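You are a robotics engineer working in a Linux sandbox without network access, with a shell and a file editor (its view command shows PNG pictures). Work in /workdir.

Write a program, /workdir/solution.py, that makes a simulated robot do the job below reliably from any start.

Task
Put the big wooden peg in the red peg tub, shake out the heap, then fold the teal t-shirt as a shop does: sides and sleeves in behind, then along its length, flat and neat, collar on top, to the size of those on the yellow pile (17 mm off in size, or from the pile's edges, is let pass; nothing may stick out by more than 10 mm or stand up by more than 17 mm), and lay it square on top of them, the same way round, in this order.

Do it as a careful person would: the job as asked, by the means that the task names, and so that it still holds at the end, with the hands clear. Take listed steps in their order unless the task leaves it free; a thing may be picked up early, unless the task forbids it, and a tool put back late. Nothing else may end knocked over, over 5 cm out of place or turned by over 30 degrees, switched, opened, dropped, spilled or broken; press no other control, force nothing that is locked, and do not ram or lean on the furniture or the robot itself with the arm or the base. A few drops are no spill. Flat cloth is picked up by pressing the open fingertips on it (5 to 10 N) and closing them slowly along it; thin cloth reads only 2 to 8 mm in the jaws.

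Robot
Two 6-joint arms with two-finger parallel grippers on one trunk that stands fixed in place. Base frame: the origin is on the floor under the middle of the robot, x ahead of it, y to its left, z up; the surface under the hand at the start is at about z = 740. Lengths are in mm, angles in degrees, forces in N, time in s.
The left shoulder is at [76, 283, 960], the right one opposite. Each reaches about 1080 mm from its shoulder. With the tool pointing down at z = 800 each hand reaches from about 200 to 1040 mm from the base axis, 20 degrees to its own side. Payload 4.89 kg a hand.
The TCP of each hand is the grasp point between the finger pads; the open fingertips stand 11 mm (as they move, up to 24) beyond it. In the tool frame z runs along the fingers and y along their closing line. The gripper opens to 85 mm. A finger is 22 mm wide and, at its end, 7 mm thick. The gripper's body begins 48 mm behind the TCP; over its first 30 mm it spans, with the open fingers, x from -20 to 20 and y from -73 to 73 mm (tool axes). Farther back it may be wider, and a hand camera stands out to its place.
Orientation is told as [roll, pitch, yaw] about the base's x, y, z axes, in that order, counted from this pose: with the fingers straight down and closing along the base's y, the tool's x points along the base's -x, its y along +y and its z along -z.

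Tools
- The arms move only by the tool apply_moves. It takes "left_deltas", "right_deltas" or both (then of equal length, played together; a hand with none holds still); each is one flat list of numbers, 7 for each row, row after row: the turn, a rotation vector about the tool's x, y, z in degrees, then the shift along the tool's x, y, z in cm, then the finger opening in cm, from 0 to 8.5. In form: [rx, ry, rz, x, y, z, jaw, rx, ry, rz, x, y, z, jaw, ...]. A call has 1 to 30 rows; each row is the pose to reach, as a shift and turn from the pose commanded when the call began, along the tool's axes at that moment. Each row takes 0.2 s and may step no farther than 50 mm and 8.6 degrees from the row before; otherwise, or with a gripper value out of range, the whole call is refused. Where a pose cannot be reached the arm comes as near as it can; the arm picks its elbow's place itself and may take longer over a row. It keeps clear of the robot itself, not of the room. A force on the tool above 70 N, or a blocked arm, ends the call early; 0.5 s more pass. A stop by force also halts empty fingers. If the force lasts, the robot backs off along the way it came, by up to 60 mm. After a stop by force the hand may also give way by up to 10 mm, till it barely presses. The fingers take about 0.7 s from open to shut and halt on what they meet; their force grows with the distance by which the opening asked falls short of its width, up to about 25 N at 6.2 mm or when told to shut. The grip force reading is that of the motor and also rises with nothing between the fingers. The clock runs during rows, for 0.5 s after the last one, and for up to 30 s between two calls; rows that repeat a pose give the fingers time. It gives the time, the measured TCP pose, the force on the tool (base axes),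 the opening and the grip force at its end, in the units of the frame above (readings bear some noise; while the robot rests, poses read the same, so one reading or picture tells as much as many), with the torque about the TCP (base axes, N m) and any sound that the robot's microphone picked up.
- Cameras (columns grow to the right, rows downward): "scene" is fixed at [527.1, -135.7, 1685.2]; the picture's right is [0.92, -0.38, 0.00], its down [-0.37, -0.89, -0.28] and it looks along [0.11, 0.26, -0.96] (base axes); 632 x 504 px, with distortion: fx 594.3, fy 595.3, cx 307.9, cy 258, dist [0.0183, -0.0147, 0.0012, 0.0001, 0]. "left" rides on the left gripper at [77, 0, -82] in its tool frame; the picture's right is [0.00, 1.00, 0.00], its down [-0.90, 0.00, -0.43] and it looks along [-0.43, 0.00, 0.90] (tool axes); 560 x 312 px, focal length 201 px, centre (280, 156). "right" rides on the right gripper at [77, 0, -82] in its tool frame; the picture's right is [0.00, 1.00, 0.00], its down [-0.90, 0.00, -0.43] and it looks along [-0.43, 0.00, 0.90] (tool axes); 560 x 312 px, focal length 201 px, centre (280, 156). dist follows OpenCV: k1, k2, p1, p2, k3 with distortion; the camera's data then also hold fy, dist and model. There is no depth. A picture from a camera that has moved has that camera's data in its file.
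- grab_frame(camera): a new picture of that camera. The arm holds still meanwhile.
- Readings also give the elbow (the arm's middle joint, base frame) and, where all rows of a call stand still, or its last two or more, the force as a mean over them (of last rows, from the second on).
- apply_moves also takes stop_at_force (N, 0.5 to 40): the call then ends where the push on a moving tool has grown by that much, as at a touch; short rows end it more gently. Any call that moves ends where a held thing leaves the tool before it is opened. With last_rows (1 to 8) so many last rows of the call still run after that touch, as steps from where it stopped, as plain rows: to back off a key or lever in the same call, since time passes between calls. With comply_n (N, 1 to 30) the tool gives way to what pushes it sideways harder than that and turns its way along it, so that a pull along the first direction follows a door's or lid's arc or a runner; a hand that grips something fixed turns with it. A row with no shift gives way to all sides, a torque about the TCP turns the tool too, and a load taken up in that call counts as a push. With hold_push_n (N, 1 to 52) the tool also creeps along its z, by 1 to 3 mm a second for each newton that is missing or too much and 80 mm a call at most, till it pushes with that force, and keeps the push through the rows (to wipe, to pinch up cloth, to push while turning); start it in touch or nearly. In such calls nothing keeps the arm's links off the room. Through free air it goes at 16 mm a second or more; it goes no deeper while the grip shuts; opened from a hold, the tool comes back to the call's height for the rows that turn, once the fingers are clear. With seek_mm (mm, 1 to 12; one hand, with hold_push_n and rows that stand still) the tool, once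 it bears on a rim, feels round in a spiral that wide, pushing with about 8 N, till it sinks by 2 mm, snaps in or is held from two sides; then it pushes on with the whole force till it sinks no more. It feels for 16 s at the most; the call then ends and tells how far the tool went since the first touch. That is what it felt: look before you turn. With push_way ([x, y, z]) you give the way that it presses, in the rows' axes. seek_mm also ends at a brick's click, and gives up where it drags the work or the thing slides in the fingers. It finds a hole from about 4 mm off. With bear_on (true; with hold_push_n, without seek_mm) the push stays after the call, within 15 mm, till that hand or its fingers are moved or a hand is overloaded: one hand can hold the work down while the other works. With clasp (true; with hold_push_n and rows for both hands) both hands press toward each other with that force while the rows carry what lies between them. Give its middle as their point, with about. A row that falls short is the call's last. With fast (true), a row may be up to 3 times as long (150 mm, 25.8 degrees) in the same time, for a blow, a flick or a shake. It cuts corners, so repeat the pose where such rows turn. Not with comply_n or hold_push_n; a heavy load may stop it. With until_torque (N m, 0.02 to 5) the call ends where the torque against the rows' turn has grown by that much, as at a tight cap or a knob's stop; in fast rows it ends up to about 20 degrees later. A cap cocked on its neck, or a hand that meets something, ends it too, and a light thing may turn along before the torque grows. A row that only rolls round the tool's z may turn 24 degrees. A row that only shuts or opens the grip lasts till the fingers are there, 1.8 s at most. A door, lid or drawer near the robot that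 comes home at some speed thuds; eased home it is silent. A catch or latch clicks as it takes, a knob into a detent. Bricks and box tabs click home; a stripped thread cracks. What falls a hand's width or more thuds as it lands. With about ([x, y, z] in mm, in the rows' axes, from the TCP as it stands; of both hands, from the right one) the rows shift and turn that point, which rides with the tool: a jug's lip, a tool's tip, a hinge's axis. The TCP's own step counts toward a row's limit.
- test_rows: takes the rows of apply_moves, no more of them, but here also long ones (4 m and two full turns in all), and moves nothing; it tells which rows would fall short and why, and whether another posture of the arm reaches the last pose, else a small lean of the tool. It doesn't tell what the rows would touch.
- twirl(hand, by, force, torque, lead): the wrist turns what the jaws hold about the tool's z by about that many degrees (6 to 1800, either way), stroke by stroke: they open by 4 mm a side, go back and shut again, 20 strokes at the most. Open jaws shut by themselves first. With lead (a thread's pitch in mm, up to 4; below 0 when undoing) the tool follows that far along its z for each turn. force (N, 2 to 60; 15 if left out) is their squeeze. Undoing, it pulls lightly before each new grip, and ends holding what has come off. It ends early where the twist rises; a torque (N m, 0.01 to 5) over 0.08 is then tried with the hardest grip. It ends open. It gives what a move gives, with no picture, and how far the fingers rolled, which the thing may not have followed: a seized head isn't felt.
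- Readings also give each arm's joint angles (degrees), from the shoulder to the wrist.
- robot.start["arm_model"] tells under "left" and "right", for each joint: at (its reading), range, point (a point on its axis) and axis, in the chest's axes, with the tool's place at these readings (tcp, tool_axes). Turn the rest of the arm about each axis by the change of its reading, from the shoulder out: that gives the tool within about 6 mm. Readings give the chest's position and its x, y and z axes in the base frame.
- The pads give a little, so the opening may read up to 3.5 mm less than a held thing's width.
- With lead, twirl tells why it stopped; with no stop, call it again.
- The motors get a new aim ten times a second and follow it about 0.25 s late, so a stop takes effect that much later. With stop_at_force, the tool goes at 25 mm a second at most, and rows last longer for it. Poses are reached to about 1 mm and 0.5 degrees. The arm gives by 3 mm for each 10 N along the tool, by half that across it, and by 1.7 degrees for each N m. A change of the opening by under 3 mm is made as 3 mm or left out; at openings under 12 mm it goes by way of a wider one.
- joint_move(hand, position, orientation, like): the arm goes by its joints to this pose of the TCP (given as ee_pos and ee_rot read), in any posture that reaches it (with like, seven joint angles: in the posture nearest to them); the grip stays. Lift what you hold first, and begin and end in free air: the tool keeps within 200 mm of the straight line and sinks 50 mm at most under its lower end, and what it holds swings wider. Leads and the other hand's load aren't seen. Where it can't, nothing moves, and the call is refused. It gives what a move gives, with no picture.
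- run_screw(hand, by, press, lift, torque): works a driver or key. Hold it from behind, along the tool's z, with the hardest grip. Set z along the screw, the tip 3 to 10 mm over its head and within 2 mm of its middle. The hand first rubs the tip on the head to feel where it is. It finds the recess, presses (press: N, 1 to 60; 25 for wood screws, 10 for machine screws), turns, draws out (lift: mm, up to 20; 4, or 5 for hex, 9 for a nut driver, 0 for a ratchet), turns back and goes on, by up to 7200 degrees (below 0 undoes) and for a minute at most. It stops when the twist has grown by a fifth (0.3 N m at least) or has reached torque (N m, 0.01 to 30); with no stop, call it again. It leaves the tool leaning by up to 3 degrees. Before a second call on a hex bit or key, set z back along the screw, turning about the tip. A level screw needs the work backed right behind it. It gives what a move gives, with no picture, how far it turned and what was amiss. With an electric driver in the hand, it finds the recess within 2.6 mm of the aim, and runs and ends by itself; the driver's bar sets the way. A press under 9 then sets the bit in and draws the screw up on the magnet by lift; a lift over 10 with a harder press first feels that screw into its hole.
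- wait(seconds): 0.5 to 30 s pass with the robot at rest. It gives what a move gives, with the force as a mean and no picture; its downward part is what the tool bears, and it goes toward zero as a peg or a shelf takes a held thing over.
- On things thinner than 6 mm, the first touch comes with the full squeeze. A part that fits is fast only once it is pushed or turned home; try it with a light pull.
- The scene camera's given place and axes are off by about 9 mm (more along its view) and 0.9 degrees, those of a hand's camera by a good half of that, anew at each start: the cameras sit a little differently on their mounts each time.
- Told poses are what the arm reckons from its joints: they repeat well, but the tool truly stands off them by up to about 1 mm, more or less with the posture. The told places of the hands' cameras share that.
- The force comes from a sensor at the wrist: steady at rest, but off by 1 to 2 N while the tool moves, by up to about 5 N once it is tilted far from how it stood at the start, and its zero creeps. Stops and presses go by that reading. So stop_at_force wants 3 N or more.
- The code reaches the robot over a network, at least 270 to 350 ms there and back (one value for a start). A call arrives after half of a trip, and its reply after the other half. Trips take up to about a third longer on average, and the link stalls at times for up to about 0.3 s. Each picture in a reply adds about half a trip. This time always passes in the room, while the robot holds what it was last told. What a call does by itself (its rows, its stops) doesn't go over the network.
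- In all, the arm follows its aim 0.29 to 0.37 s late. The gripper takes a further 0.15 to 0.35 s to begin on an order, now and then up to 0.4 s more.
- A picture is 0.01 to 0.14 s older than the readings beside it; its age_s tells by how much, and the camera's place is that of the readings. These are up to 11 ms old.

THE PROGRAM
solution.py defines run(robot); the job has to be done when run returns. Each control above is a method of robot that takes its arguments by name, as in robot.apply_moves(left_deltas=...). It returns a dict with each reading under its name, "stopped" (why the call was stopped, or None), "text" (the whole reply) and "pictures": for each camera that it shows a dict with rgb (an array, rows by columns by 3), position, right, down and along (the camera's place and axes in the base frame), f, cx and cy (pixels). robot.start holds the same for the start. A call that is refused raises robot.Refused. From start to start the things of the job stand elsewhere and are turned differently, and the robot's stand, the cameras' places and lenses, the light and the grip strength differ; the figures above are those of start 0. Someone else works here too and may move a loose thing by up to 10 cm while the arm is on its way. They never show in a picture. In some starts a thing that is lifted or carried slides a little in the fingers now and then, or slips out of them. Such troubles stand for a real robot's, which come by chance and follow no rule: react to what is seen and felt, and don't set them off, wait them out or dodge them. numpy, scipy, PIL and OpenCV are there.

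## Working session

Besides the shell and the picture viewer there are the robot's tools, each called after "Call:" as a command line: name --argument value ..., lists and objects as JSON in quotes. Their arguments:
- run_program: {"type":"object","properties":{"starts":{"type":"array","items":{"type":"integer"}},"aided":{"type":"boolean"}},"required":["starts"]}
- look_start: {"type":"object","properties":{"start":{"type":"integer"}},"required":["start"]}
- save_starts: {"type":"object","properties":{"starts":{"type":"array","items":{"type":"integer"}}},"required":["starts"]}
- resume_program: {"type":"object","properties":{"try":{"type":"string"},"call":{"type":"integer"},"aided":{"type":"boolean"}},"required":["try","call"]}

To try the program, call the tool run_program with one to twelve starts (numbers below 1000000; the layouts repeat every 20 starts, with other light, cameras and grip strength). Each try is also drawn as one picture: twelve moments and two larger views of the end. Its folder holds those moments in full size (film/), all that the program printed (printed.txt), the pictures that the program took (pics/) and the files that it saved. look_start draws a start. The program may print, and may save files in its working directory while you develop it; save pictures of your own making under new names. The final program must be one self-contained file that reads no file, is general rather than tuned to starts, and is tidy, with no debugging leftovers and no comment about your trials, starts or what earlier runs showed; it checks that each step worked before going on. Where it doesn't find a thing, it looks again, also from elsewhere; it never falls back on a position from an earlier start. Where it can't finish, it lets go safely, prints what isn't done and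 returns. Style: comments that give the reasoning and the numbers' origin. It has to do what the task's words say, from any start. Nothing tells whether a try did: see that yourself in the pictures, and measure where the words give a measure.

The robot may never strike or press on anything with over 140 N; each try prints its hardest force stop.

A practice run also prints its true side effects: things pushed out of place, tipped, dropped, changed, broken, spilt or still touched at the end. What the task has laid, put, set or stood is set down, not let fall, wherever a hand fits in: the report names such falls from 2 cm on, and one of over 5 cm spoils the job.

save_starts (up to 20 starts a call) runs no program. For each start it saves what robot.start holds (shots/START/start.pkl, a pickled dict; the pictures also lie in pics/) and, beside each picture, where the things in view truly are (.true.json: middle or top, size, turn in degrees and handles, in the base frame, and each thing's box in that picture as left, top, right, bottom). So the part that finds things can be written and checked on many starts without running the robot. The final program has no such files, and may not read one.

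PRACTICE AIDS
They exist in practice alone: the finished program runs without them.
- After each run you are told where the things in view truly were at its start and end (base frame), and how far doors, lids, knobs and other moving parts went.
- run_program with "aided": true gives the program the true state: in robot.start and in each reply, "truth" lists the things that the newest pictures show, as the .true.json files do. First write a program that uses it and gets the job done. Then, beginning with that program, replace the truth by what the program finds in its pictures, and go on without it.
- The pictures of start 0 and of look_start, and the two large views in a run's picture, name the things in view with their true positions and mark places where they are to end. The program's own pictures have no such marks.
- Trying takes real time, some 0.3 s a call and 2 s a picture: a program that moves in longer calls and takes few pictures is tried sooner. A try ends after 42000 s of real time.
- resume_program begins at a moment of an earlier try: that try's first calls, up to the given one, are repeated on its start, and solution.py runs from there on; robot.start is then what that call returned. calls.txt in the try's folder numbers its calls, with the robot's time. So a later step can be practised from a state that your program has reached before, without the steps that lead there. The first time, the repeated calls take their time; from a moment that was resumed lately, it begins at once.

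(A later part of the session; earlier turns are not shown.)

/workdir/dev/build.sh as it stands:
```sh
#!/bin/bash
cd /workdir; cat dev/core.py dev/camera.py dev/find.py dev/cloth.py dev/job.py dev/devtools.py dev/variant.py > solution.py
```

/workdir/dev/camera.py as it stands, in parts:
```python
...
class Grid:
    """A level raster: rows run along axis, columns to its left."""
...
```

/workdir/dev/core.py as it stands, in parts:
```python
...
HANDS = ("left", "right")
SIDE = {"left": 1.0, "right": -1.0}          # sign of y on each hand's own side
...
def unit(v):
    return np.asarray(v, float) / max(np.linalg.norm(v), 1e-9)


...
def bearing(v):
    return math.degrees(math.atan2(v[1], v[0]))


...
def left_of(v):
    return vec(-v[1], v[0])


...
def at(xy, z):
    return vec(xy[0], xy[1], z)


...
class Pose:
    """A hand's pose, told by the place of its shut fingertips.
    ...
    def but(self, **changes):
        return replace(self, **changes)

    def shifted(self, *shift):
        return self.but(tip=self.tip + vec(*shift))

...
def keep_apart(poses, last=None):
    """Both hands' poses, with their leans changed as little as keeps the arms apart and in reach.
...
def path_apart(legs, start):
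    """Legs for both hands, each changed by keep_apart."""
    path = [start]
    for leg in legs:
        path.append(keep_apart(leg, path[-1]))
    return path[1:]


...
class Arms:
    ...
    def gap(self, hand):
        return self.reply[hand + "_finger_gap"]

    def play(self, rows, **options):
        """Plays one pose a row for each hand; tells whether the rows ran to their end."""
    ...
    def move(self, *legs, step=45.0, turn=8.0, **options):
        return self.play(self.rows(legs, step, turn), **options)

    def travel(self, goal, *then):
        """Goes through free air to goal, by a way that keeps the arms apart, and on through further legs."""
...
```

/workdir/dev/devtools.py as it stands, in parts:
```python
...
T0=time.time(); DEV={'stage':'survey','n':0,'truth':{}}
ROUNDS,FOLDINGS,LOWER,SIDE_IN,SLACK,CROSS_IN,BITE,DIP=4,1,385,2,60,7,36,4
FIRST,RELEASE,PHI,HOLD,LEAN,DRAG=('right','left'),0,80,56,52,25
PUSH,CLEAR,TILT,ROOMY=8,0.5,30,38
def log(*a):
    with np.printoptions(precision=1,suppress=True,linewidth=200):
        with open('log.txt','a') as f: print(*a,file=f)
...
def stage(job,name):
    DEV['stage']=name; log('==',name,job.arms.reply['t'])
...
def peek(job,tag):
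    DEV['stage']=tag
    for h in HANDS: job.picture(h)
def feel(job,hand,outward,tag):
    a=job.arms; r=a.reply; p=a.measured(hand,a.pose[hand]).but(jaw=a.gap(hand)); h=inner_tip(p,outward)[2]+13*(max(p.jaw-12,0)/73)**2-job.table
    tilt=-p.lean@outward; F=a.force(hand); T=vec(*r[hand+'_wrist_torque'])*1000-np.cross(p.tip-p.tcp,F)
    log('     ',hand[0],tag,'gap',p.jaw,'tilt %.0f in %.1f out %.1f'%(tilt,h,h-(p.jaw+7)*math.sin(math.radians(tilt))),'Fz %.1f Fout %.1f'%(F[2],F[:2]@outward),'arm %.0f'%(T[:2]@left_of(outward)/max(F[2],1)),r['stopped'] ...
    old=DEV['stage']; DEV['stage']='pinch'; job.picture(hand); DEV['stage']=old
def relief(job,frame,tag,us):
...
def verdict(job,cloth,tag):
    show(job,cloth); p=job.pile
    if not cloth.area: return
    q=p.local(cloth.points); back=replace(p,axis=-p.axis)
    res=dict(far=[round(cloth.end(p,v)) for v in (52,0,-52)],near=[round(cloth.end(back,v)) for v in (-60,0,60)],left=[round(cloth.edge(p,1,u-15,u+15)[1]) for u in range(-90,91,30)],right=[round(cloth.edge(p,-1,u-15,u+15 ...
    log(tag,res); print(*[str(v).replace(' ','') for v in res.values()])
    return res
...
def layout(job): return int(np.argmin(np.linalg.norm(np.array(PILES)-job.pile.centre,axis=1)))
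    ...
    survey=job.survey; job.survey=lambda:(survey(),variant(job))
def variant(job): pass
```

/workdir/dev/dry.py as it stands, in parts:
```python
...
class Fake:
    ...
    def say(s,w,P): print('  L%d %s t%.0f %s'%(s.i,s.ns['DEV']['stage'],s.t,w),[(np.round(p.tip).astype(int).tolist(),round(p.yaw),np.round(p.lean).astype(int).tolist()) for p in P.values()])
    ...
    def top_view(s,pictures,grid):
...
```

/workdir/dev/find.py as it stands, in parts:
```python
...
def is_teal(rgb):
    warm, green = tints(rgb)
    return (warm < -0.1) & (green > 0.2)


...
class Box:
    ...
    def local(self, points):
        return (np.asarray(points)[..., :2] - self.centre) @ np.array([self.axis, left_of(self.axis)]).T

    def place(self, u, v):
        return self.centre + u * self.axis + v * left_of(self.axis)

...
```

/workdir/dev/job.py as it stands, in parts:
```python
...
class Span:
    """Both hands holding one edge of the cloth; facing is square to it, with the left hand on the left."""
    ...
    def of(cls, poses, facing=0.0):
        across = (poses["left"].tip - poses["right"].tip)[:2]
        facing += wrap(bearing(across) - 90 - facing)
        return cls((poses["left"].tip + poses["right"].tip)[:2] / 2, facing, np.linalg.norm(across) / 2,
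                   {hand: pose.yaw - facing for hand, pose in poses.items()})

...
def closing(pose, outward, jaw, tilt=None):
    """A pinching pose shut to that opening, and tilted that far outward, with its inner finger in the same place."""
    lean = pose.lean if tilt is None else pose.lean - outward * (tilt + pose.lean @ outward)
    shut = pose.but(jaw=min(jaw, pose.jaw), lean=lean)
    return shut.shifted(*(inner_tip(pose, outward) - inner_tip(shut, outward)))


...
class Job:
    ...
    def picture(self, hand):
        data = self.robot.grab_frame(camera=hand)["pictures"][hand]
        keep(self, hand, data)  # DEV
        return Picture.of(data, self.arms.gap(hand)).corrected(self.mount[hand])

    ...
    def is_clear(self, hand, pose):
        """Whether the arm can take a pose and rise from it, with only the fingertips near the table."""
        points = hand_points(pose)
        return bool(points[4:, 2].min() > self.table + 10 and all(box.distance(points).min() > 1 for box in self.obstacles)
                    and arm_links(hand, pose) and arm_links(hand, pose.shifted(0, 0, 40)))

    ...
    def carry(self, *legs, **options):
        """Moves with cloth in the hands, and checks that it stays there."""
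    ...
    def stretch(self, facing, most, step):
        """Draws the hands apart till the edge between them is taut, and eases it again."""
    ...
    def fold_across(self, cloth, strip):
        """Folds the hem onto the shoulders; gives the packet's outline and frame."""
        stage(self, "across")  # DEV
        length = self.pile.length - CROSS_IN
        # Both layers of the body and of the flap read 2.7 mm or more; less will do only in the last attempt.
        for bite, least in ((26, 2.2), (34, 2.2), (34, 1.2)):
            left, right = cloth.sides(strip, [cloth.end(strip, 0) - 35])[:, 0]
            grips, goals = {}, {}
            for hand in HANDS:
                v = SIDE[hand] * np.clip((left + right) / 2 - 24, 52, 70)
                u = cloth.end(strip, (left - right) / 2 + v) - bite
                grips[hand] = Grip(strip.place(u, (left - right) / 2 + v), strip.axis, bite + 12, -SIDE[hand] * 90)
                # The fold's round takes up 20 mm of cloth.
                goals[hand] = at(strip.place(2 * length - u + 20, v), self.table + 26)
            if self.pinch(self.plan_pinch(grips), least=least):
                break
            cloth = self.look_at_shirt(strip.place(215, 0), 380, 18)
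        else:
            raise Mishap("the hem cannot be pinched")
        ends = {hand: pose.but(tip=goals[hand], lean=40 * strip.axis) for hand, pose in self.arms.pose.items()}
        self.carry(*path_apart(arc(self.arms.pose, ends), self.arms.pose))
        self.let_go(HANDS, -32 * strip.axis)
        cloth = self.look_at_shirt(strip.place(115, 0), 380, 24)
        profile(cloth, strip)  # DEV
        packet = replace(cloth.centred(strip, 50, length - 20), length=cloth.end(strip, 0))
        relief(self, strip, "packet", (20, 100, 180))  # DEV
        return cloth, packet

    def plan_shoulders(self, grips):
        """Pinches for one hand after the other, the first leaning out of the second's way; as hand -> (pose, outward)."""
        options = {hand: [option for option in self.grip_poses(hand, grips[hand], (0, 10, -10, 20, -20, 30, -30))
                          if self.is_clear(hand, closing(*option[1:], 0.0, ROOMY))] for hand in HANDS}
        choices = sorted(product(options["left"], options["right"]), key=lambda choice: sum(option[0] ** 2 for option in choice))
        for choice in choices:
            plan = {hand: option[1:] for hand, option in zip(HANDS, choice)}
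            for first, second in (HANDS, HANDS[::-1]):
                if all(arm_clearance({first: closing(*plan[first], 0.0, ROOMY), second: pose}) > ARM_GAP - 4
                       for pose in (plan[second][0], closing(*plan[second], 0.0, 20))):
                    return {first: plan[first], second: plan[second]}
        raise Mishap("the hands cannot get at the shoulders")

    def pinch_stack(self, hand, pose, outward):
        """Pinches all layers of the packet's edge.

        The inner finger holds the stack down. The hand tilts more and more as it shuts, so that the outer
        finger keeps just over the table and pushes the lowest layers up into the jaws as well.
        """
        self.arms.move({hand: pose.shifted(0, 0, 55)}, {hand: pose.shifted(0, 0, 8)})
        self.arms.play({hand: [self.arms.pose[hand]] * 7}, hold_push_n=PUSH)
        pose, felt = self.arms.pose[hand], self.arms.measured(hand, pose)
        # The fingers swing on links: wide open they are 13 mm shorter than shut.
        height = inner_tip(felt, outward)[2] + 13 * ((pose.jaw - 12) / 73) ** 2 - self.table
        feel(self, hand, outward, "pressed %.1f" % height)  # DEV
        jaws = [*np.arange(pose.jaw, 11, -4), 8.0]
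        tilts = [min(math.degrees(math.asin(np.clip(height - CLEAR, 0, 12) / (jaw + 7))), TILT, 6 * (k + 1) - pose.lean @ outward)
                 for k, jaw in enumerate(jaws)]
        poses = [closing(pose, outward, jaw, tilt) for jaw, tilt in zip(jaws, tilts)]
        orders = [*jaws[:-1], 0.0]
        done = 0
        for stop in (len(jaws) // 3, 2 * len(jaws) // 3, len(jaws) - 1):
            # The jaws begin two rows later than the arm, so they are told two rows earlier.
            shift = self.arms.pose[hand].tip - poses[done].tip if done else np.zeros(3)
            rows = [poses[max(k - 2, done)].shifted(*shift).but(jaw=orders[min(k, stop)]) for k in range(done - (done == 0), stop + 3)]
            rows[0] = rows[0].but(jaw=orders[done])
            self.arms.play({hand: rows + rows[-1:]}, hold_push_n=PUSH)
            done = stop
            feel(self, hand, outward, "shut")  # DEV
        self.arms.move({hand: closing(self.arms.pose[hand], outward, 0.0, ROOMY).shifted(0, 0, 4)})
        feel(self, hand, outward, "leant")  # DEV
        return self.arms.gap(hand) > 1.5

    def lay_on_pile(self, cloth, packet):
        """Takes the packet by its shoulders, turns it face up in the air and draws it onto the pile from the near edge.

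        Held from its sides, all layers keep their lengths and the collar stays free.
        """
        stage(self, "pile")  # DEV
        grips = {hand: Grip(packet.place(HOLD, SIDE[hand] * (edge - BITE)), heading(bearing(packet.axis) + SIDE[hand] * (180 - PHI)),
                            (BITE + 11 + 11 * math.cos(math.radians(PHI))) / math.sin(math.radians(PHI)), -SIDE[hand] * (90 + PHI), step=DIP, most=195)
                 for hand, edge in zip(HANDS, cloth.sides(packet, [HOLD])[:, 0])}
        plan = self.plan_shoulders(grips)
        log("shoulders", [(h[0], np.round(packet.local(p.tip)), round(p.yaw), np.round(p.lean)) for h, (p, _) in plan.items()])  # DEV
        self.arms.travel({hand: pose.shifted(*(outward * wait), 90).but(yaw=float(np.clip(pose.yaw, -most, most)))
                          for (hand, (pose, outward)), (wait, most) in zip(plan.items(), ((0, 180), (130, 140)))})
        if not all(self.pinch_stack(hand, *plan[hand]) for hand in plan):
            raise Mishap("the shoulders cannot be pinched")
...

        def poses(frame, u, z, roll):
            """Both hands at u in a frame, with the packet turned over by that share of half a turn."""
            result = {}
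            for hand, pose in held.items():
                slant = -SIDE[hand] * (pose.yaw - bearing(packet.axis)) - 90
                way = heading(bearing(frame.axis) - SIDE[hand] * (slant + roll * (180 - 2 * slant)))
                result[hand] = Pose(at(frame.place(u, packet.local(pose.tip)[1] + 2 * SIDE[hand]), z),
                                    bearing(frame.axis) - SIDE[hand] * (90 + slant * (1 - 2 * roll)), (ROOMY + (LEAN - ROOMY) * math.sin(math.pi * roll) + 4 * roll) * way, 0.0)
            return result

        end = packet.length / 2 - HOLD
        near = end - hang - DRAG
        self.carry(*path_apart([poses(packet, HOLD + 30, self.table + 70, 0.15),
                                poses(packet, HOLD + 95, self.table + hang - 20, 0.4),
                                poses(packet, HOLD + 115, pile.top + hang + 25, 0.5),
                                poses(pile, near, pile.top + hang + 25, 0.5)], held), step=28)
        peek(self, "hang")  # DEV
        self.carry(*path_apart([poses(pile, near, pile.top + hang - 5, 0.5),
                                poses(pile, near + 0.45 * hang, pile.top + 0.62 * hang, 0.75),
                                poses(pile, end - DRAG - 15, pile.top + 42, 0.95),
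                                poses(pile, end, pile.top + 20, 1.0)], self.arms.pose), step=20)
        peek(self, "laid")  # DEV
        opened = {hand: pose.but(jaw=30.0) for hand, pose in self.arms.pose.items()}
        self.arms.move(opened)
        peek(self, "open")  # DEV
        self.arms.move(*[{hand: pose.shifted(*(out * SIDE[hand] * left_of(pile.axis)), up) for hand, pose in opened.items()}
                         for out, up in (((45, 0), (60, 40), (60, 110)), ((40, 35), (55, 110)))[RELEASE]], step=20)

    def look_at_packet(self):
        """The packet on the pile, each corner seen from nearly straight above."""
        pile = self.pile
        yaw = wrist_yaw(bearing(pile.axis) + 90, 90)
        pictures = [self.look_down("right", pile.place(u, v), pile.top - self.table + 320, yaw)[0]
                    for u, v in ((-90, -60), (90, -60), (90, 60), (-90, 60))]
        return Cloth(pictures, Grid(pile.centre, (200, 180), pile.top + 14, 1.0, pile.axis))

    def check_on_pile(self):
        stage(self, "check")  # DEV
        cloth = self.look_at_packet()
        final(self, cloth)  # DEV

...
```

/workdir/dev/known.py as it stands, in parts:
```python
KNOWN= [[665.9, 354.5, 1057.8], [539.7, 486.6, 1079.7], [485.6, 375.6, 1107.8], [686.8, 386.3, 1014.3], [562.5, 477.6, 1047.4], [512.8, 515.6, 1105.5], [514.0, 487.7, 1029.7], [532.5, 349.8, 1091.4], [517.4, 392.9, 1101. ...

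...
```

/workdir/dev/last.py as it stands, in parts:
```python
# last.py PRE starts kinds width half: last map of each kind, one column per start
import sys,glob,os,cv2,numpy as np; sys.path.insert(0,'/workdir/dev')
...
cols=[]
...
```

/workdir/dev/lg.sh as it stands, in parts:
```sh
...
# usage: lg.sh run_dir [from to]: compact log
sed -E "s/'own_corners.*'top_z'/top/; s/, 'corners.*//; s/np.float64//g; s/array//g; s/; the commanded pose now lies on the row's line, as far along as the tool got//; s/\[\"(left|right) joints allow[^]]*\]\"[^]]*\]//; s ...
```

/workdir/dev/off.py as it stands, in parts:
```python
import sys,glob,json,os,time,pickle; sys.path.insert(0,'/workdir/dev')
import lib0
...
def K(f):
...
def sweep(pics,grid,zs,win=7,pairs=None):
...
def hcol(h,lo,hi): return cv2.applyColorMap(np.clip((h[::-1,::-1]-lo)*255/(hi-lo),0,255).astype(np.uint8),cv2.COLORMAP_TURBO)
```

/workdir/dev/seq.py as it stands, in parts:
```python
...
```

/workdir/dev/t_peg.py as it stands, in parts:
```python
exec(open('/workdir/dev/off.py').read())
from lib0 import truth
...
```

View /workdir/v/a.png

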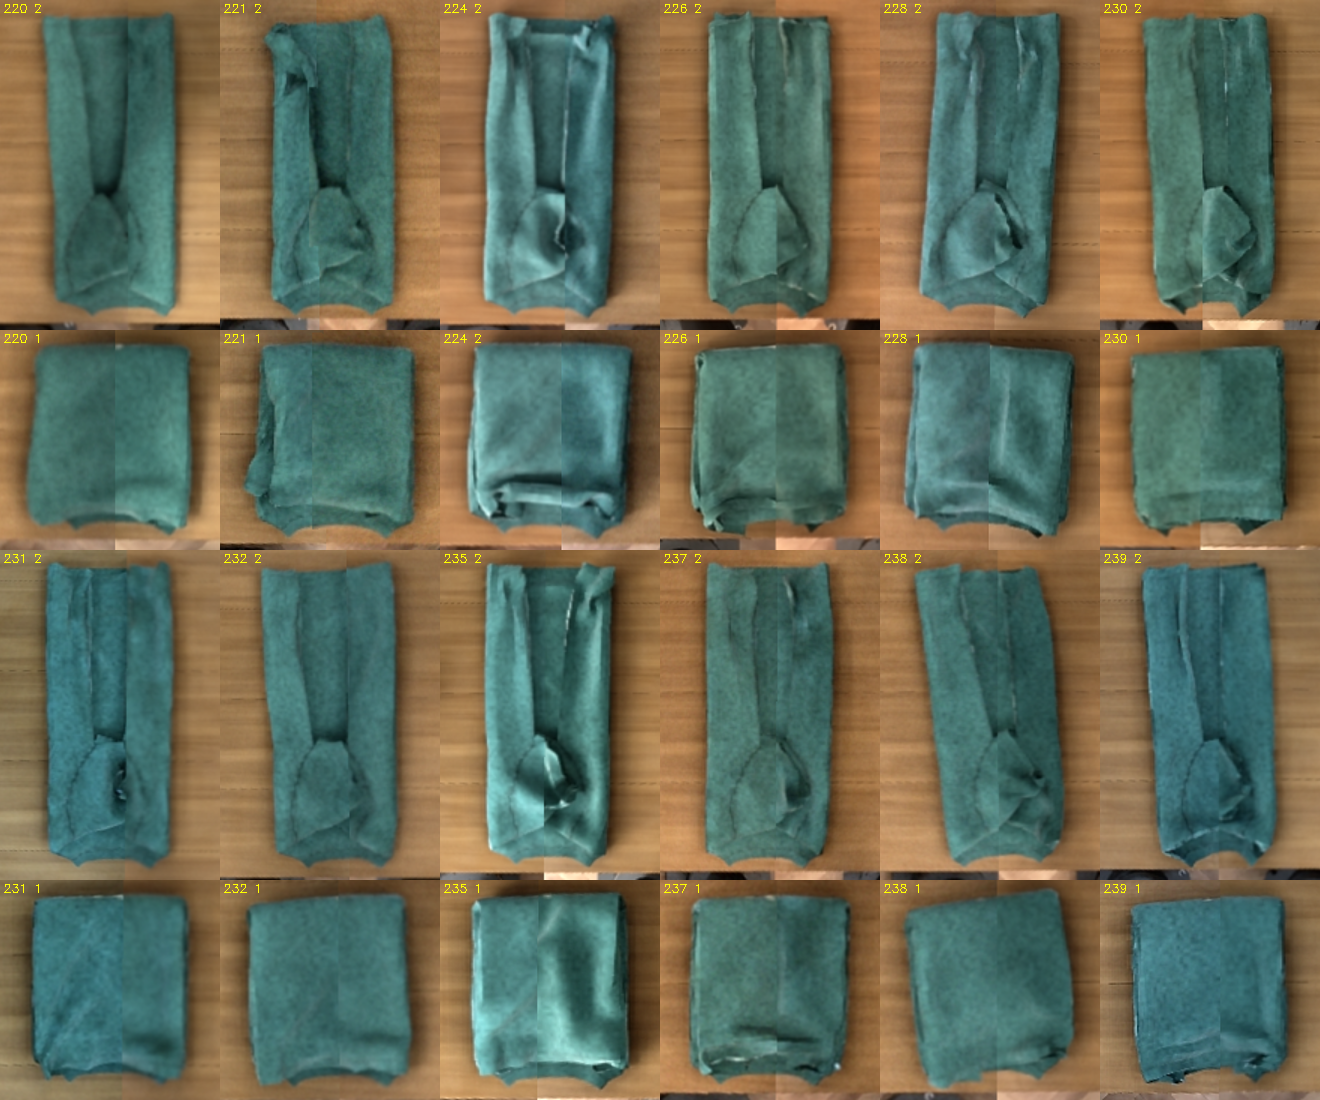

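```bash
cd /workdir; cat > dev/hp.py <<'E'
# hp.py PRE starts [tag]: stereo height maps of the packet on the table
import sys; sys.path.insert(0,'/workdir/dev')
exec(open('/workdir/dev/off.py').read())
pre,ss=sys.argv[1],sys.argv[2].split(','); tiles=[]
for s in ss:
    pics=[K(f) for f in sorted(glob.glob(f'/workdir/runs/{pre}_start{s}/[0-9]*_packet_*.png'))[-3:]]
    pos=np.array([p.position[:2] for p in pics]); g=Grid(pos[1]+10*unit(pos[2]-pos[0]),(125,110),760,1.5,unit(pos[2]-pos[0]))
    h,q=sweep(pics,g,np.arange(736,800,1.5),win=6); hm=ndimage.median_filter(h,5)-740
    teal=ndimage.binary_erosion(ndimage.binary_fill_holes(is_teal(top_view(pics,g)[0])),iterations=5)
    print(s,np.percentile(hm[teal],[10,50,90,99]).round(),end=' | ')
    a=hcol(hm,0,60); a[~teal[::-1,::-1]]//=4; a=cv2.resize(a,None,fx=1.2,fy=1.2); cv2.putText(a,s,(3,14),0,0.5,(0,255,255),1); tiles.append(a)
tiles+=[tiles[0]*0]*(-len(tiles)%6)
cv2.imwrite('/workdir/v/a.png',np.vstack([np.hstack(tiles[i:i+6]) for i in range(0,len(tiles),6)]))
E
python3 dev/hp.py 018 220,221,224,226,228,230,231,232,235,237,238,239; echo; grep -A8 "== sides" runs/018_start221/log.txt | sed -E "s/'own_corners.*'top_z'/top/; s/array//g" | cut -c1-250;  grep -E "^(profile|fold side|    pinched)" runs/018_start221/log.txt | tail -5 | cut -c1-250
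```

```text
220 [20. 28. 32. 36.] | 221 [22. 29. 36. 44.] | 224 [28. 32. 38. 44.] | 226 [20. 28. 35. 38.] | 228 [22. 28. 34. 36.] | 230 [23. 29. 34. 36.] | 231 [22. 28. 34. 50.] | 232 [18. 24. 30. 53.] | 235 [18. 29. 35. 41.] | 237 [20. 28. 34. 44.] | 238 [18. 28. 34. 36.] | 239 [20. 26. 32. 36.] | 
== sides 155.6
fold side -1.0 191.0 90 [('l', ([ 385., -151.]), 3, ([12.,  1.]), ([  2., -32.])), ('r', ([ 126., -219.]), 3, ([0., 0.]), ([  4., -24.]))]
    pinched t 164.4 w2010 | l [870, -54, 742] y3 l[12, 1] F[-1.0, -2.2, 6.2] gap 2.0 | r [615, -135, 741] y3 l[0, 0] F[0.2, -0.8, 5.2] gap 3.2 clr 67
    carried t 167.6 w2093 | l [863, 37, 753] y3 l[2, -32] F[-0.5, -1.2, 0.3] gap 2.0 | r [601, 90, 762] y3 l[4, -24] F[-0.9, 0.8, 0.8] gap 3.2 clr 61
look 21 area 112302.0 True {top: 771.0, 'lies_open': 0.75, 'corners': [[921.0, -4.0, 754.0], [916.0, 234.0, 752.0], [579.0, 310.0, 744.0], [509.0, -21.0, 752.0]]}
profile [485.7  64.9] 3.2 ends [431, 432, 430] [167, 216, 245, 241, 224, 204, 161, 160, 160, 159, 158, 156, 153] [89, 90, 91, 91, 94, 94, 95, 96, 97, 97, 99, 100, 100]
fold side 1.0 1664.0 86 [('r', ([382., 149.]), 13, ([35.,  8.]), ([-1., 33.])), ('l', ([123., 239.]), 3, ([ 0., -0.]), ([ 0., 22.]))]
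    pinched t 191.5 w2284 | l [597, 294, 740] y3 l[0, 0] F[-0.5, 2.2, 6.6] gap 2.8 | r [866, 221, 746] y13 l[35, 8] F[-1.0, -0.2, 6.5] gap 2.4 clr 65
    carried t 195.5 w2492 | l [609, 22, 761] y3 l[0, 22] F[-0.9, 0.8, 0.6] gap 2.8 | r [867, 125, 754] y13 l[-1, 33] F[-0.4, -0.2, 1.5] gap 2.4 clr 64
fold side 1.0 1664.0 86 [('r', array([382., 149.]), 13, array([35.,  8.]), array([-1., 33.])), ('l', array([123., 239.]), 3, array([ 0., -0.]), array([ 0., 22.]))]
    pinched t 191.5 w2284 | l [597, 294, 740] y3 l[0, 0] F[-0.5, 2.2, 6.6] gap 2.8 | r [866, 221, 746] y13 l[35, 8] F[-1.0, -0.2, 6.5] gap 2.4 clr 65
profile [494.6  71.3] 3.2 ends [424, 421, 421] [87, 85, 82, 81, 80, 78, 76, 73, 72, 70, 67, 71, 77] [91, 93, 94, 96, 98, 99, 100, 101, 103, 103, 105, 105, 103]
    pinched t 212.2 w2721 | l [892, 144, 745] y-89 l[0, 0] F[2.7, 0.0, 7.5] gap 6.0 | r [901, 12, 746] y91 l[0, 28] F[0.0, -1.1, 6.2] gap 2.8 clr 102
profile [494.7  69.8] 0.7 ends [224, 223, 219] [109, 109, 99, 93, 91, 89] [88, 88, 89, 89, 90, 91]
```

View /workdir/v/a.png

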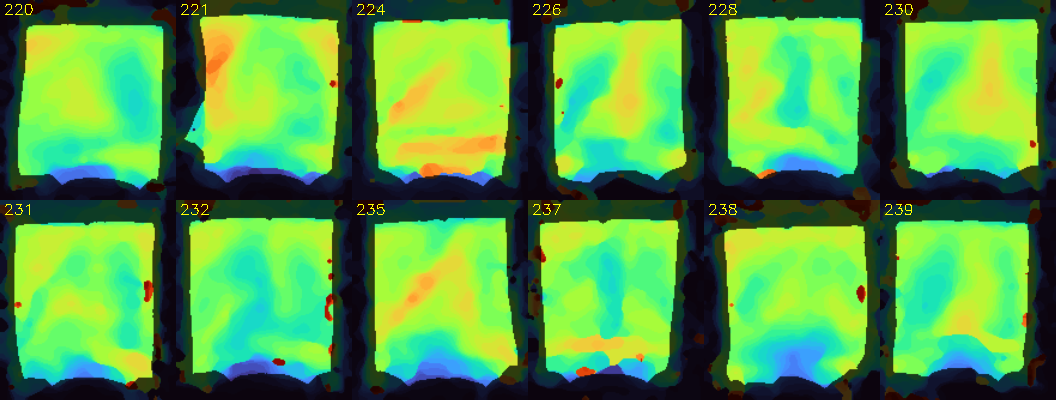

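```bash
cd /workdir
cp dev/job.py dev/job_018.txt; python3 - <<'E'
s=open('/workdir/dev/job.py').read()
def rep(a,b,n=1):
    global s
    assert s.count(a)>=1,a
    s=s.replace(a,b)
a=s.index('        orders = [*jaws[:-1], 0.0]'); b=s.index('        self.arms.move({hand: closing(self.arms.pose[hand], outward, 0.0, ROOMY)')
s=s[:a]+'''        # The jaws begin two rows later than the arm, so they are told two rows earlier.
        rows = [pose.but(jaw=jaw) for pose, jaw in zip([poses[0]] * 3 + poses + poses[-1:], [jaws[0], *jaws[:-1]] + [0.0] * 4)]
        self.arms.play({hand: rows}, hold_push_n=PUSH)
        feel(self, hand, outward, "shut")  # DEV
'''+s[b:]
rep('''        feel(self, hand, outward, "leant")  # DEV
        return self.arms.gap(hand) > 1.5''','''        feel(self, hand, outward, "leant", True)  # DEV
        return self.arms.gap(hand) > 1.5''')
rep('''at(strip.place(2 * length - u + 20, v), self.table + 26)''','''at(strip.place(2 * length - u + 20, v - SIDE[hand] * HEM_SLACK), self.table + 26)''')
rep('''        def poses(frame, u, z, roll):''','''        def poses(frame, u, z, roll, wider=0.0):''')
rep('''packet.local(pose.tip)[1] + 2 * SIDE[hand]), z)''','''packet.local(pose.tip)[1] + wider * SIDE[hand]), z)''')
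a=s.index('        self.carry(*path_apart([poses(packet, HOLD + 30'); b=s.index('        peek(self, "laid")')
s=s[:a]+'''        self.carry(*path_apart([poses(packet, HOLD + 30, self.table + 70, 0.15),
                                poses(packet, HOLD + 95, self.table + hang - 20, 0.4),
                                poses(packet, HOLD + 115, pile.top + hang + 25, 0.5)], held), step=28)
        half = Span.of(held).half
        wider = self.stretch(bearing(packet.axis), 2 * half + 50, 2.0).half - half
        log("wider %.1f" % wider)  # DEV
        peek(self, "hang")  # DEV
        self.carry(*path_apart([poses(pile, near, pile.top + hang + 25, 0.5, wider)], self.arms.pose), step=28)
        self.carry(*path_apart([poses(pile, near, pile.top + hang - 5, 0.5, wider),
                                poses(pile, near + 0.45 * hang, pile.top + 0.62 * hang, 0.75, wider),
                                poses(pile, end - DRAG - 15, pile.top + 42, 0.95, wider),
                                poses(pile, end, pile.top + 20, 1.0, wider)], self.arms.pose), step=20)
'''+s[b:]
rep('''        peek(self, "open")  # DEV
''','')
rep('''    def look_at_packet(self):''','''    def smooth(self, u):
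        """Strokes the top layer from the middle to both sides at once, so that the packet stays in place."""
        pile = self.pile

        def poses(v, z, forward=0.0):
            return {hand: Pose(at(pile.place(u + forward, SIDE[hand] * v), pile.top + z), bearing(pile.axis) - SIDE[hand] * 90,
                               -30 * SIDE[hand] * left_of(pile.axis), 30.0) for hand in HANDS}

        self.arms.travel(keep_apart(poses(42, 80)), keep_apart(poses(42, 14)))
        legs = path_apart([poses(v, 14, FORWARD * (v - 42) / 36) for v in (42, 42, 42, 42, *range(48, 79, 6))], self.arms.pose)
        self.arms.move(*legs, hold_push_n=STROKE)
        say(self, "smoothed")  # DEV
        self.arms.move({hand: pose.shifted(0, 0, 90) for hand, pose in self.arms.pose.items()}, step=20)

    def look_at_packet(self):''')
rep('''        stage(self, "check")  # DEV
        cloth = self.look_at_packet()
''','''        stage(self, "first")  # DEV
        verdict(self, self.look_at_packet(), "FIRST")  # DEV
        self.smooth(42)
        stage(self, "check")  # DEV
        cloth = self.look_at_packet()
''')
rep('''SIDE[hand] * (edge - BITE)), heading''','''SIDE[hand] * (edge - BITE)), heading''')
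open('/workdir/dev/job.py','w').write(s)
s=open('/workdir/dev/devtools.py').read()
rep('=4,1,385,2,60,7,36,4','=4,1,385,0,60,-2,38,4')
rep("=('right','left'),0,80,56,52,25","=('right','left'),0,75,62,52,25\nHEM_SLACK,STROKE,FORWARD=16,3,0")
rep("def feel(job,hand,outward,tag):","def feel(job,hand,outward,tag,pic=False):")
rep("    old=DEV['stage']; DEV['stage']='pinch'; job.picture(hand); DEV['stage']=old","    if pic: old=DEV['stage']; DEV['stage']='pinch'; job.picture(hand); DEV['stage']=old")
rep("print(*[str(v).replace(' ','') for v in res.values()])","pass")
open('/workdir/dev/devtools.py','w').write(s)
open('/workdir/dev/variant.py','w').write('''def variant(job):
    global RELEASE,BITE,HEM_SLACK,STROKE,FORWARD
    n=layout(job)
    HEM_SLACK,STROKE,FORWARD,RELEASE={2:(0,2,0,0),3:(0,4,10,1),5:(0,3,0,1),7:(10,3,10,0),9:(10,2,0,1),13:(10,4,0,0),14:(16,3,0,0),16:(16,3,10,1),1:(16,2,0,0),
        4:(22,3,0,1),10:(22,4,0,0),11:(22,2,10,1)}.get(n,(16,3,0,0))
    BITE=34+HEM_SLACK*0.4
    log('layout',n,'HEM_SLACK,STROKE,FORWARD,RELEASE',HEM_SLACK,STROKE,FORWARD,RELEASE)
''')
E
bash dev/build.sh; python3 dev/dry.py 2>&1 | cut -c1-200 | head -60; grep -h "wider" /tmp/dry/*/log.txt | tr '\n' ' '; tail -12 /tmp/dry/4/log.txt | cut -c1-220
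```

```text
L1 done t 273 calls 96 cpu 21 clr 56 []
L0 done t 278 calls 97 cpu 23 clr 56 []
L2 done t 270 calls 96 cpu 18 clr 57 []
L3 done t 278 calls 97 cpu 17 clr 57 []
L5 done t 271 calls 96 cpu 21 clr 54 []
L4 done t 275 calls 97 cpu 23 clr 49 []
L6 done t 272 calls 96 cpu 18 clr 54 []
L7 done t 275 calls 97 cpu 20 clr 54 []
L8 done t 273 calls 97 cpu 19 clr 56 []
L9 done t 275 calls 97 cpu 18 clr 56 []
  L10 pile t208 clr 48 [([511, 196, 747], -165, [6, -26]), ([504, 79, 800], 165, [-15, 8])]
  L10 pile t208 clr 40 [([511, 196, 747], -165, [6, -26]), ([504, 79, 777], 165, [-15, 8])]
L10 done t 270 calls 96 cpu 19 clr 39 []
L11 done t 272 calls 97 cpu 19 clr 55 []
L13 done t 274 calls 96 cpu 17 clr 56 []
L12 done t 277 calls 97 cpu 18 clr 56 []
L15 done t 272 calls 97 cpu 18 clr 52 []
L14 done t 269 calls 96 cpu 27 clr 56 []
L16 done t 277 calls 97 cpu 18 clr 57 []
L17 done t 272 calls 97 cpu 18 clr 53 []
L18 done t 271 calls 96 cpu 21 clr 57 []
L19 done t 270 calls 96 cpu 20 clr 54 []
wider 23.0 wider 23.0 wider 23.0 wider 23.0 wider 23.0 wider 23.0 wider 23.0 wider 23.0 wider 23.0 wider 23.0 wider 23.0 wider 23.0 wider 23.0 wider 23.0 wider 23.0 wider 23.0 wider 23.0 wider 23.0 wider 23.0 wider 23.0     carried t 229.3 w23 | l [726, 150, 986] y-90 l[1, -55] F[0.0, 0.0, 0.0] gap 4 | r [727, 7, 986] y90 l[0, 54] F[0.0, 0.0, 0.0] gap 4 clr 138
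taut at 143
wider 23.0
    carried t 234.6 w23 | l [624, -274, 986] y-65 l[23, -49] F[0.0, 0.0, 0.0] gap 4 | r [682, -400, 986] y115 l[-22, 49] F[0.0, 0.0, 0.0] gap 4 clr 134
    carried t 238.9 w23 | l [800, -191, 811] y10 l[7, -41] F[0.0, 0.0, 0.0] gap 4 | r [859, -318, 811] y40 l[-22, 33] F[0.0, 0.0, 0.0] gap 4 clr 120
== first 243.5
look 39 area 37085.0 True None
FIRST {'far': [96, 77, 96], 'near': [123, 123, 123], 'left': [88, 88, 88, 88, 88, 88, 88], 'right': [88, 88, 88, 88, 88, 88, 88], 'top': None}
    smoothed t 260.7 w24 | l [790, -187, 805] y-65 l[13, -27] F[0.0, 0.0, 0.0] gap 30.0 | r [856, -328, 805] y115 l[-13, 27] F[0.0, 0.0, 0.0] gap 30.0 clr 142
== check 262.6
look 43 area 37085.0 True None
FINAL {'far': [96, 77, 96], 'near': [123, 123, 123], 'left': [88, 88, 88, 88, 88, 88, 88], 'right': [88, 88, 88, 88, 88, 88, 88], 'top': None}
```

```bash
cd /workdir; python3 - <<'E'
s=open('/workdir/dev/job.py').read()
def rep(a,b,n=1):
    global s
    assert s.count(a)>=1,a
    s=s.replace(a,b)
rep('''for pose in (plan[second][0], closing(*plan[second], 0.0, 20))):''','''for pose in (plan[second][0], plan[second][0].shifted(0, 0, 40), closing(*plan[second], 0.0, 20))):''')
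rep('''self.arms.move({hand: pose.shifted(0, 0, 55)}, {hand: pose.shifted(0, 0, 8)})''','''self.arms.move({hand: pose.shifted(0, 0, 42)}, {hand: pose.shifted(0, 0, 8)})''')
open('/workdir/dev/job.py','w').write(s)
E
bash dev/build.sh; python3 dev/dry.py 10 4 11 14 2>&1 | cut -c1-200 | head -60
```

```text
  L10 pile t208 clr 43 [([511, 196, 747], -165, [6, -26]), ([504, 79, 787], 165, [-15, 8])]
  L10 pile t208 clr 39 [([511, 196, 747], -165, [6, -26]), ([504, 79, 753], 165, [-15, 8])]
L10 done t 270 calls 96 cpu 20 clr 39 []
L4 done t 275 calls 97 cpu 24 clr 49 []
L11 done t 272 calls 97 cpu 20 clr 55 []
L14 done t 269 calls 96 cpu 25 clr 56 []
```

```bash
cd /workdir; python3 - <<'E'
s=open('/workdir/dev/job.py').read()
def rep(a,b,n=1):
    global s
    assert s.count(a)>=1,a
    s=s.replace(a,b)
rep('''                          if self.is_clear(hand, closing(*option[1:], 0.0, ROOMY))] for hand in HANDS}''','''                          if self.is_clear(hand, closing(*option[1:], 0.0, ROOMY).but(yaw=option[1].yaw - 4 * SIDE[hand]))]
                   for hand in HANDS}''')
open('/workdir/dev/job.py','w').write(s)
E
bash dev/build.sh; python3 dev/dry.py 10 4 11 14 5 9 2>&1 | cut -c1-200 | head -60
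```

```text
L10 done t 270 calls 96 cpu 19 clr 55 []
L4 done t 275 calls 97 cpu 24 clr 49 []
L11 done t 272 calls 97 cpu 17 clr 55 []
L14 done t 269 calls 96 cpu 24 clr 56 []
L5 done t 270 calls 96 cpu 16 clr 54 []
L9 done t 275 calls 97 cpu 12 clr 57 []
```

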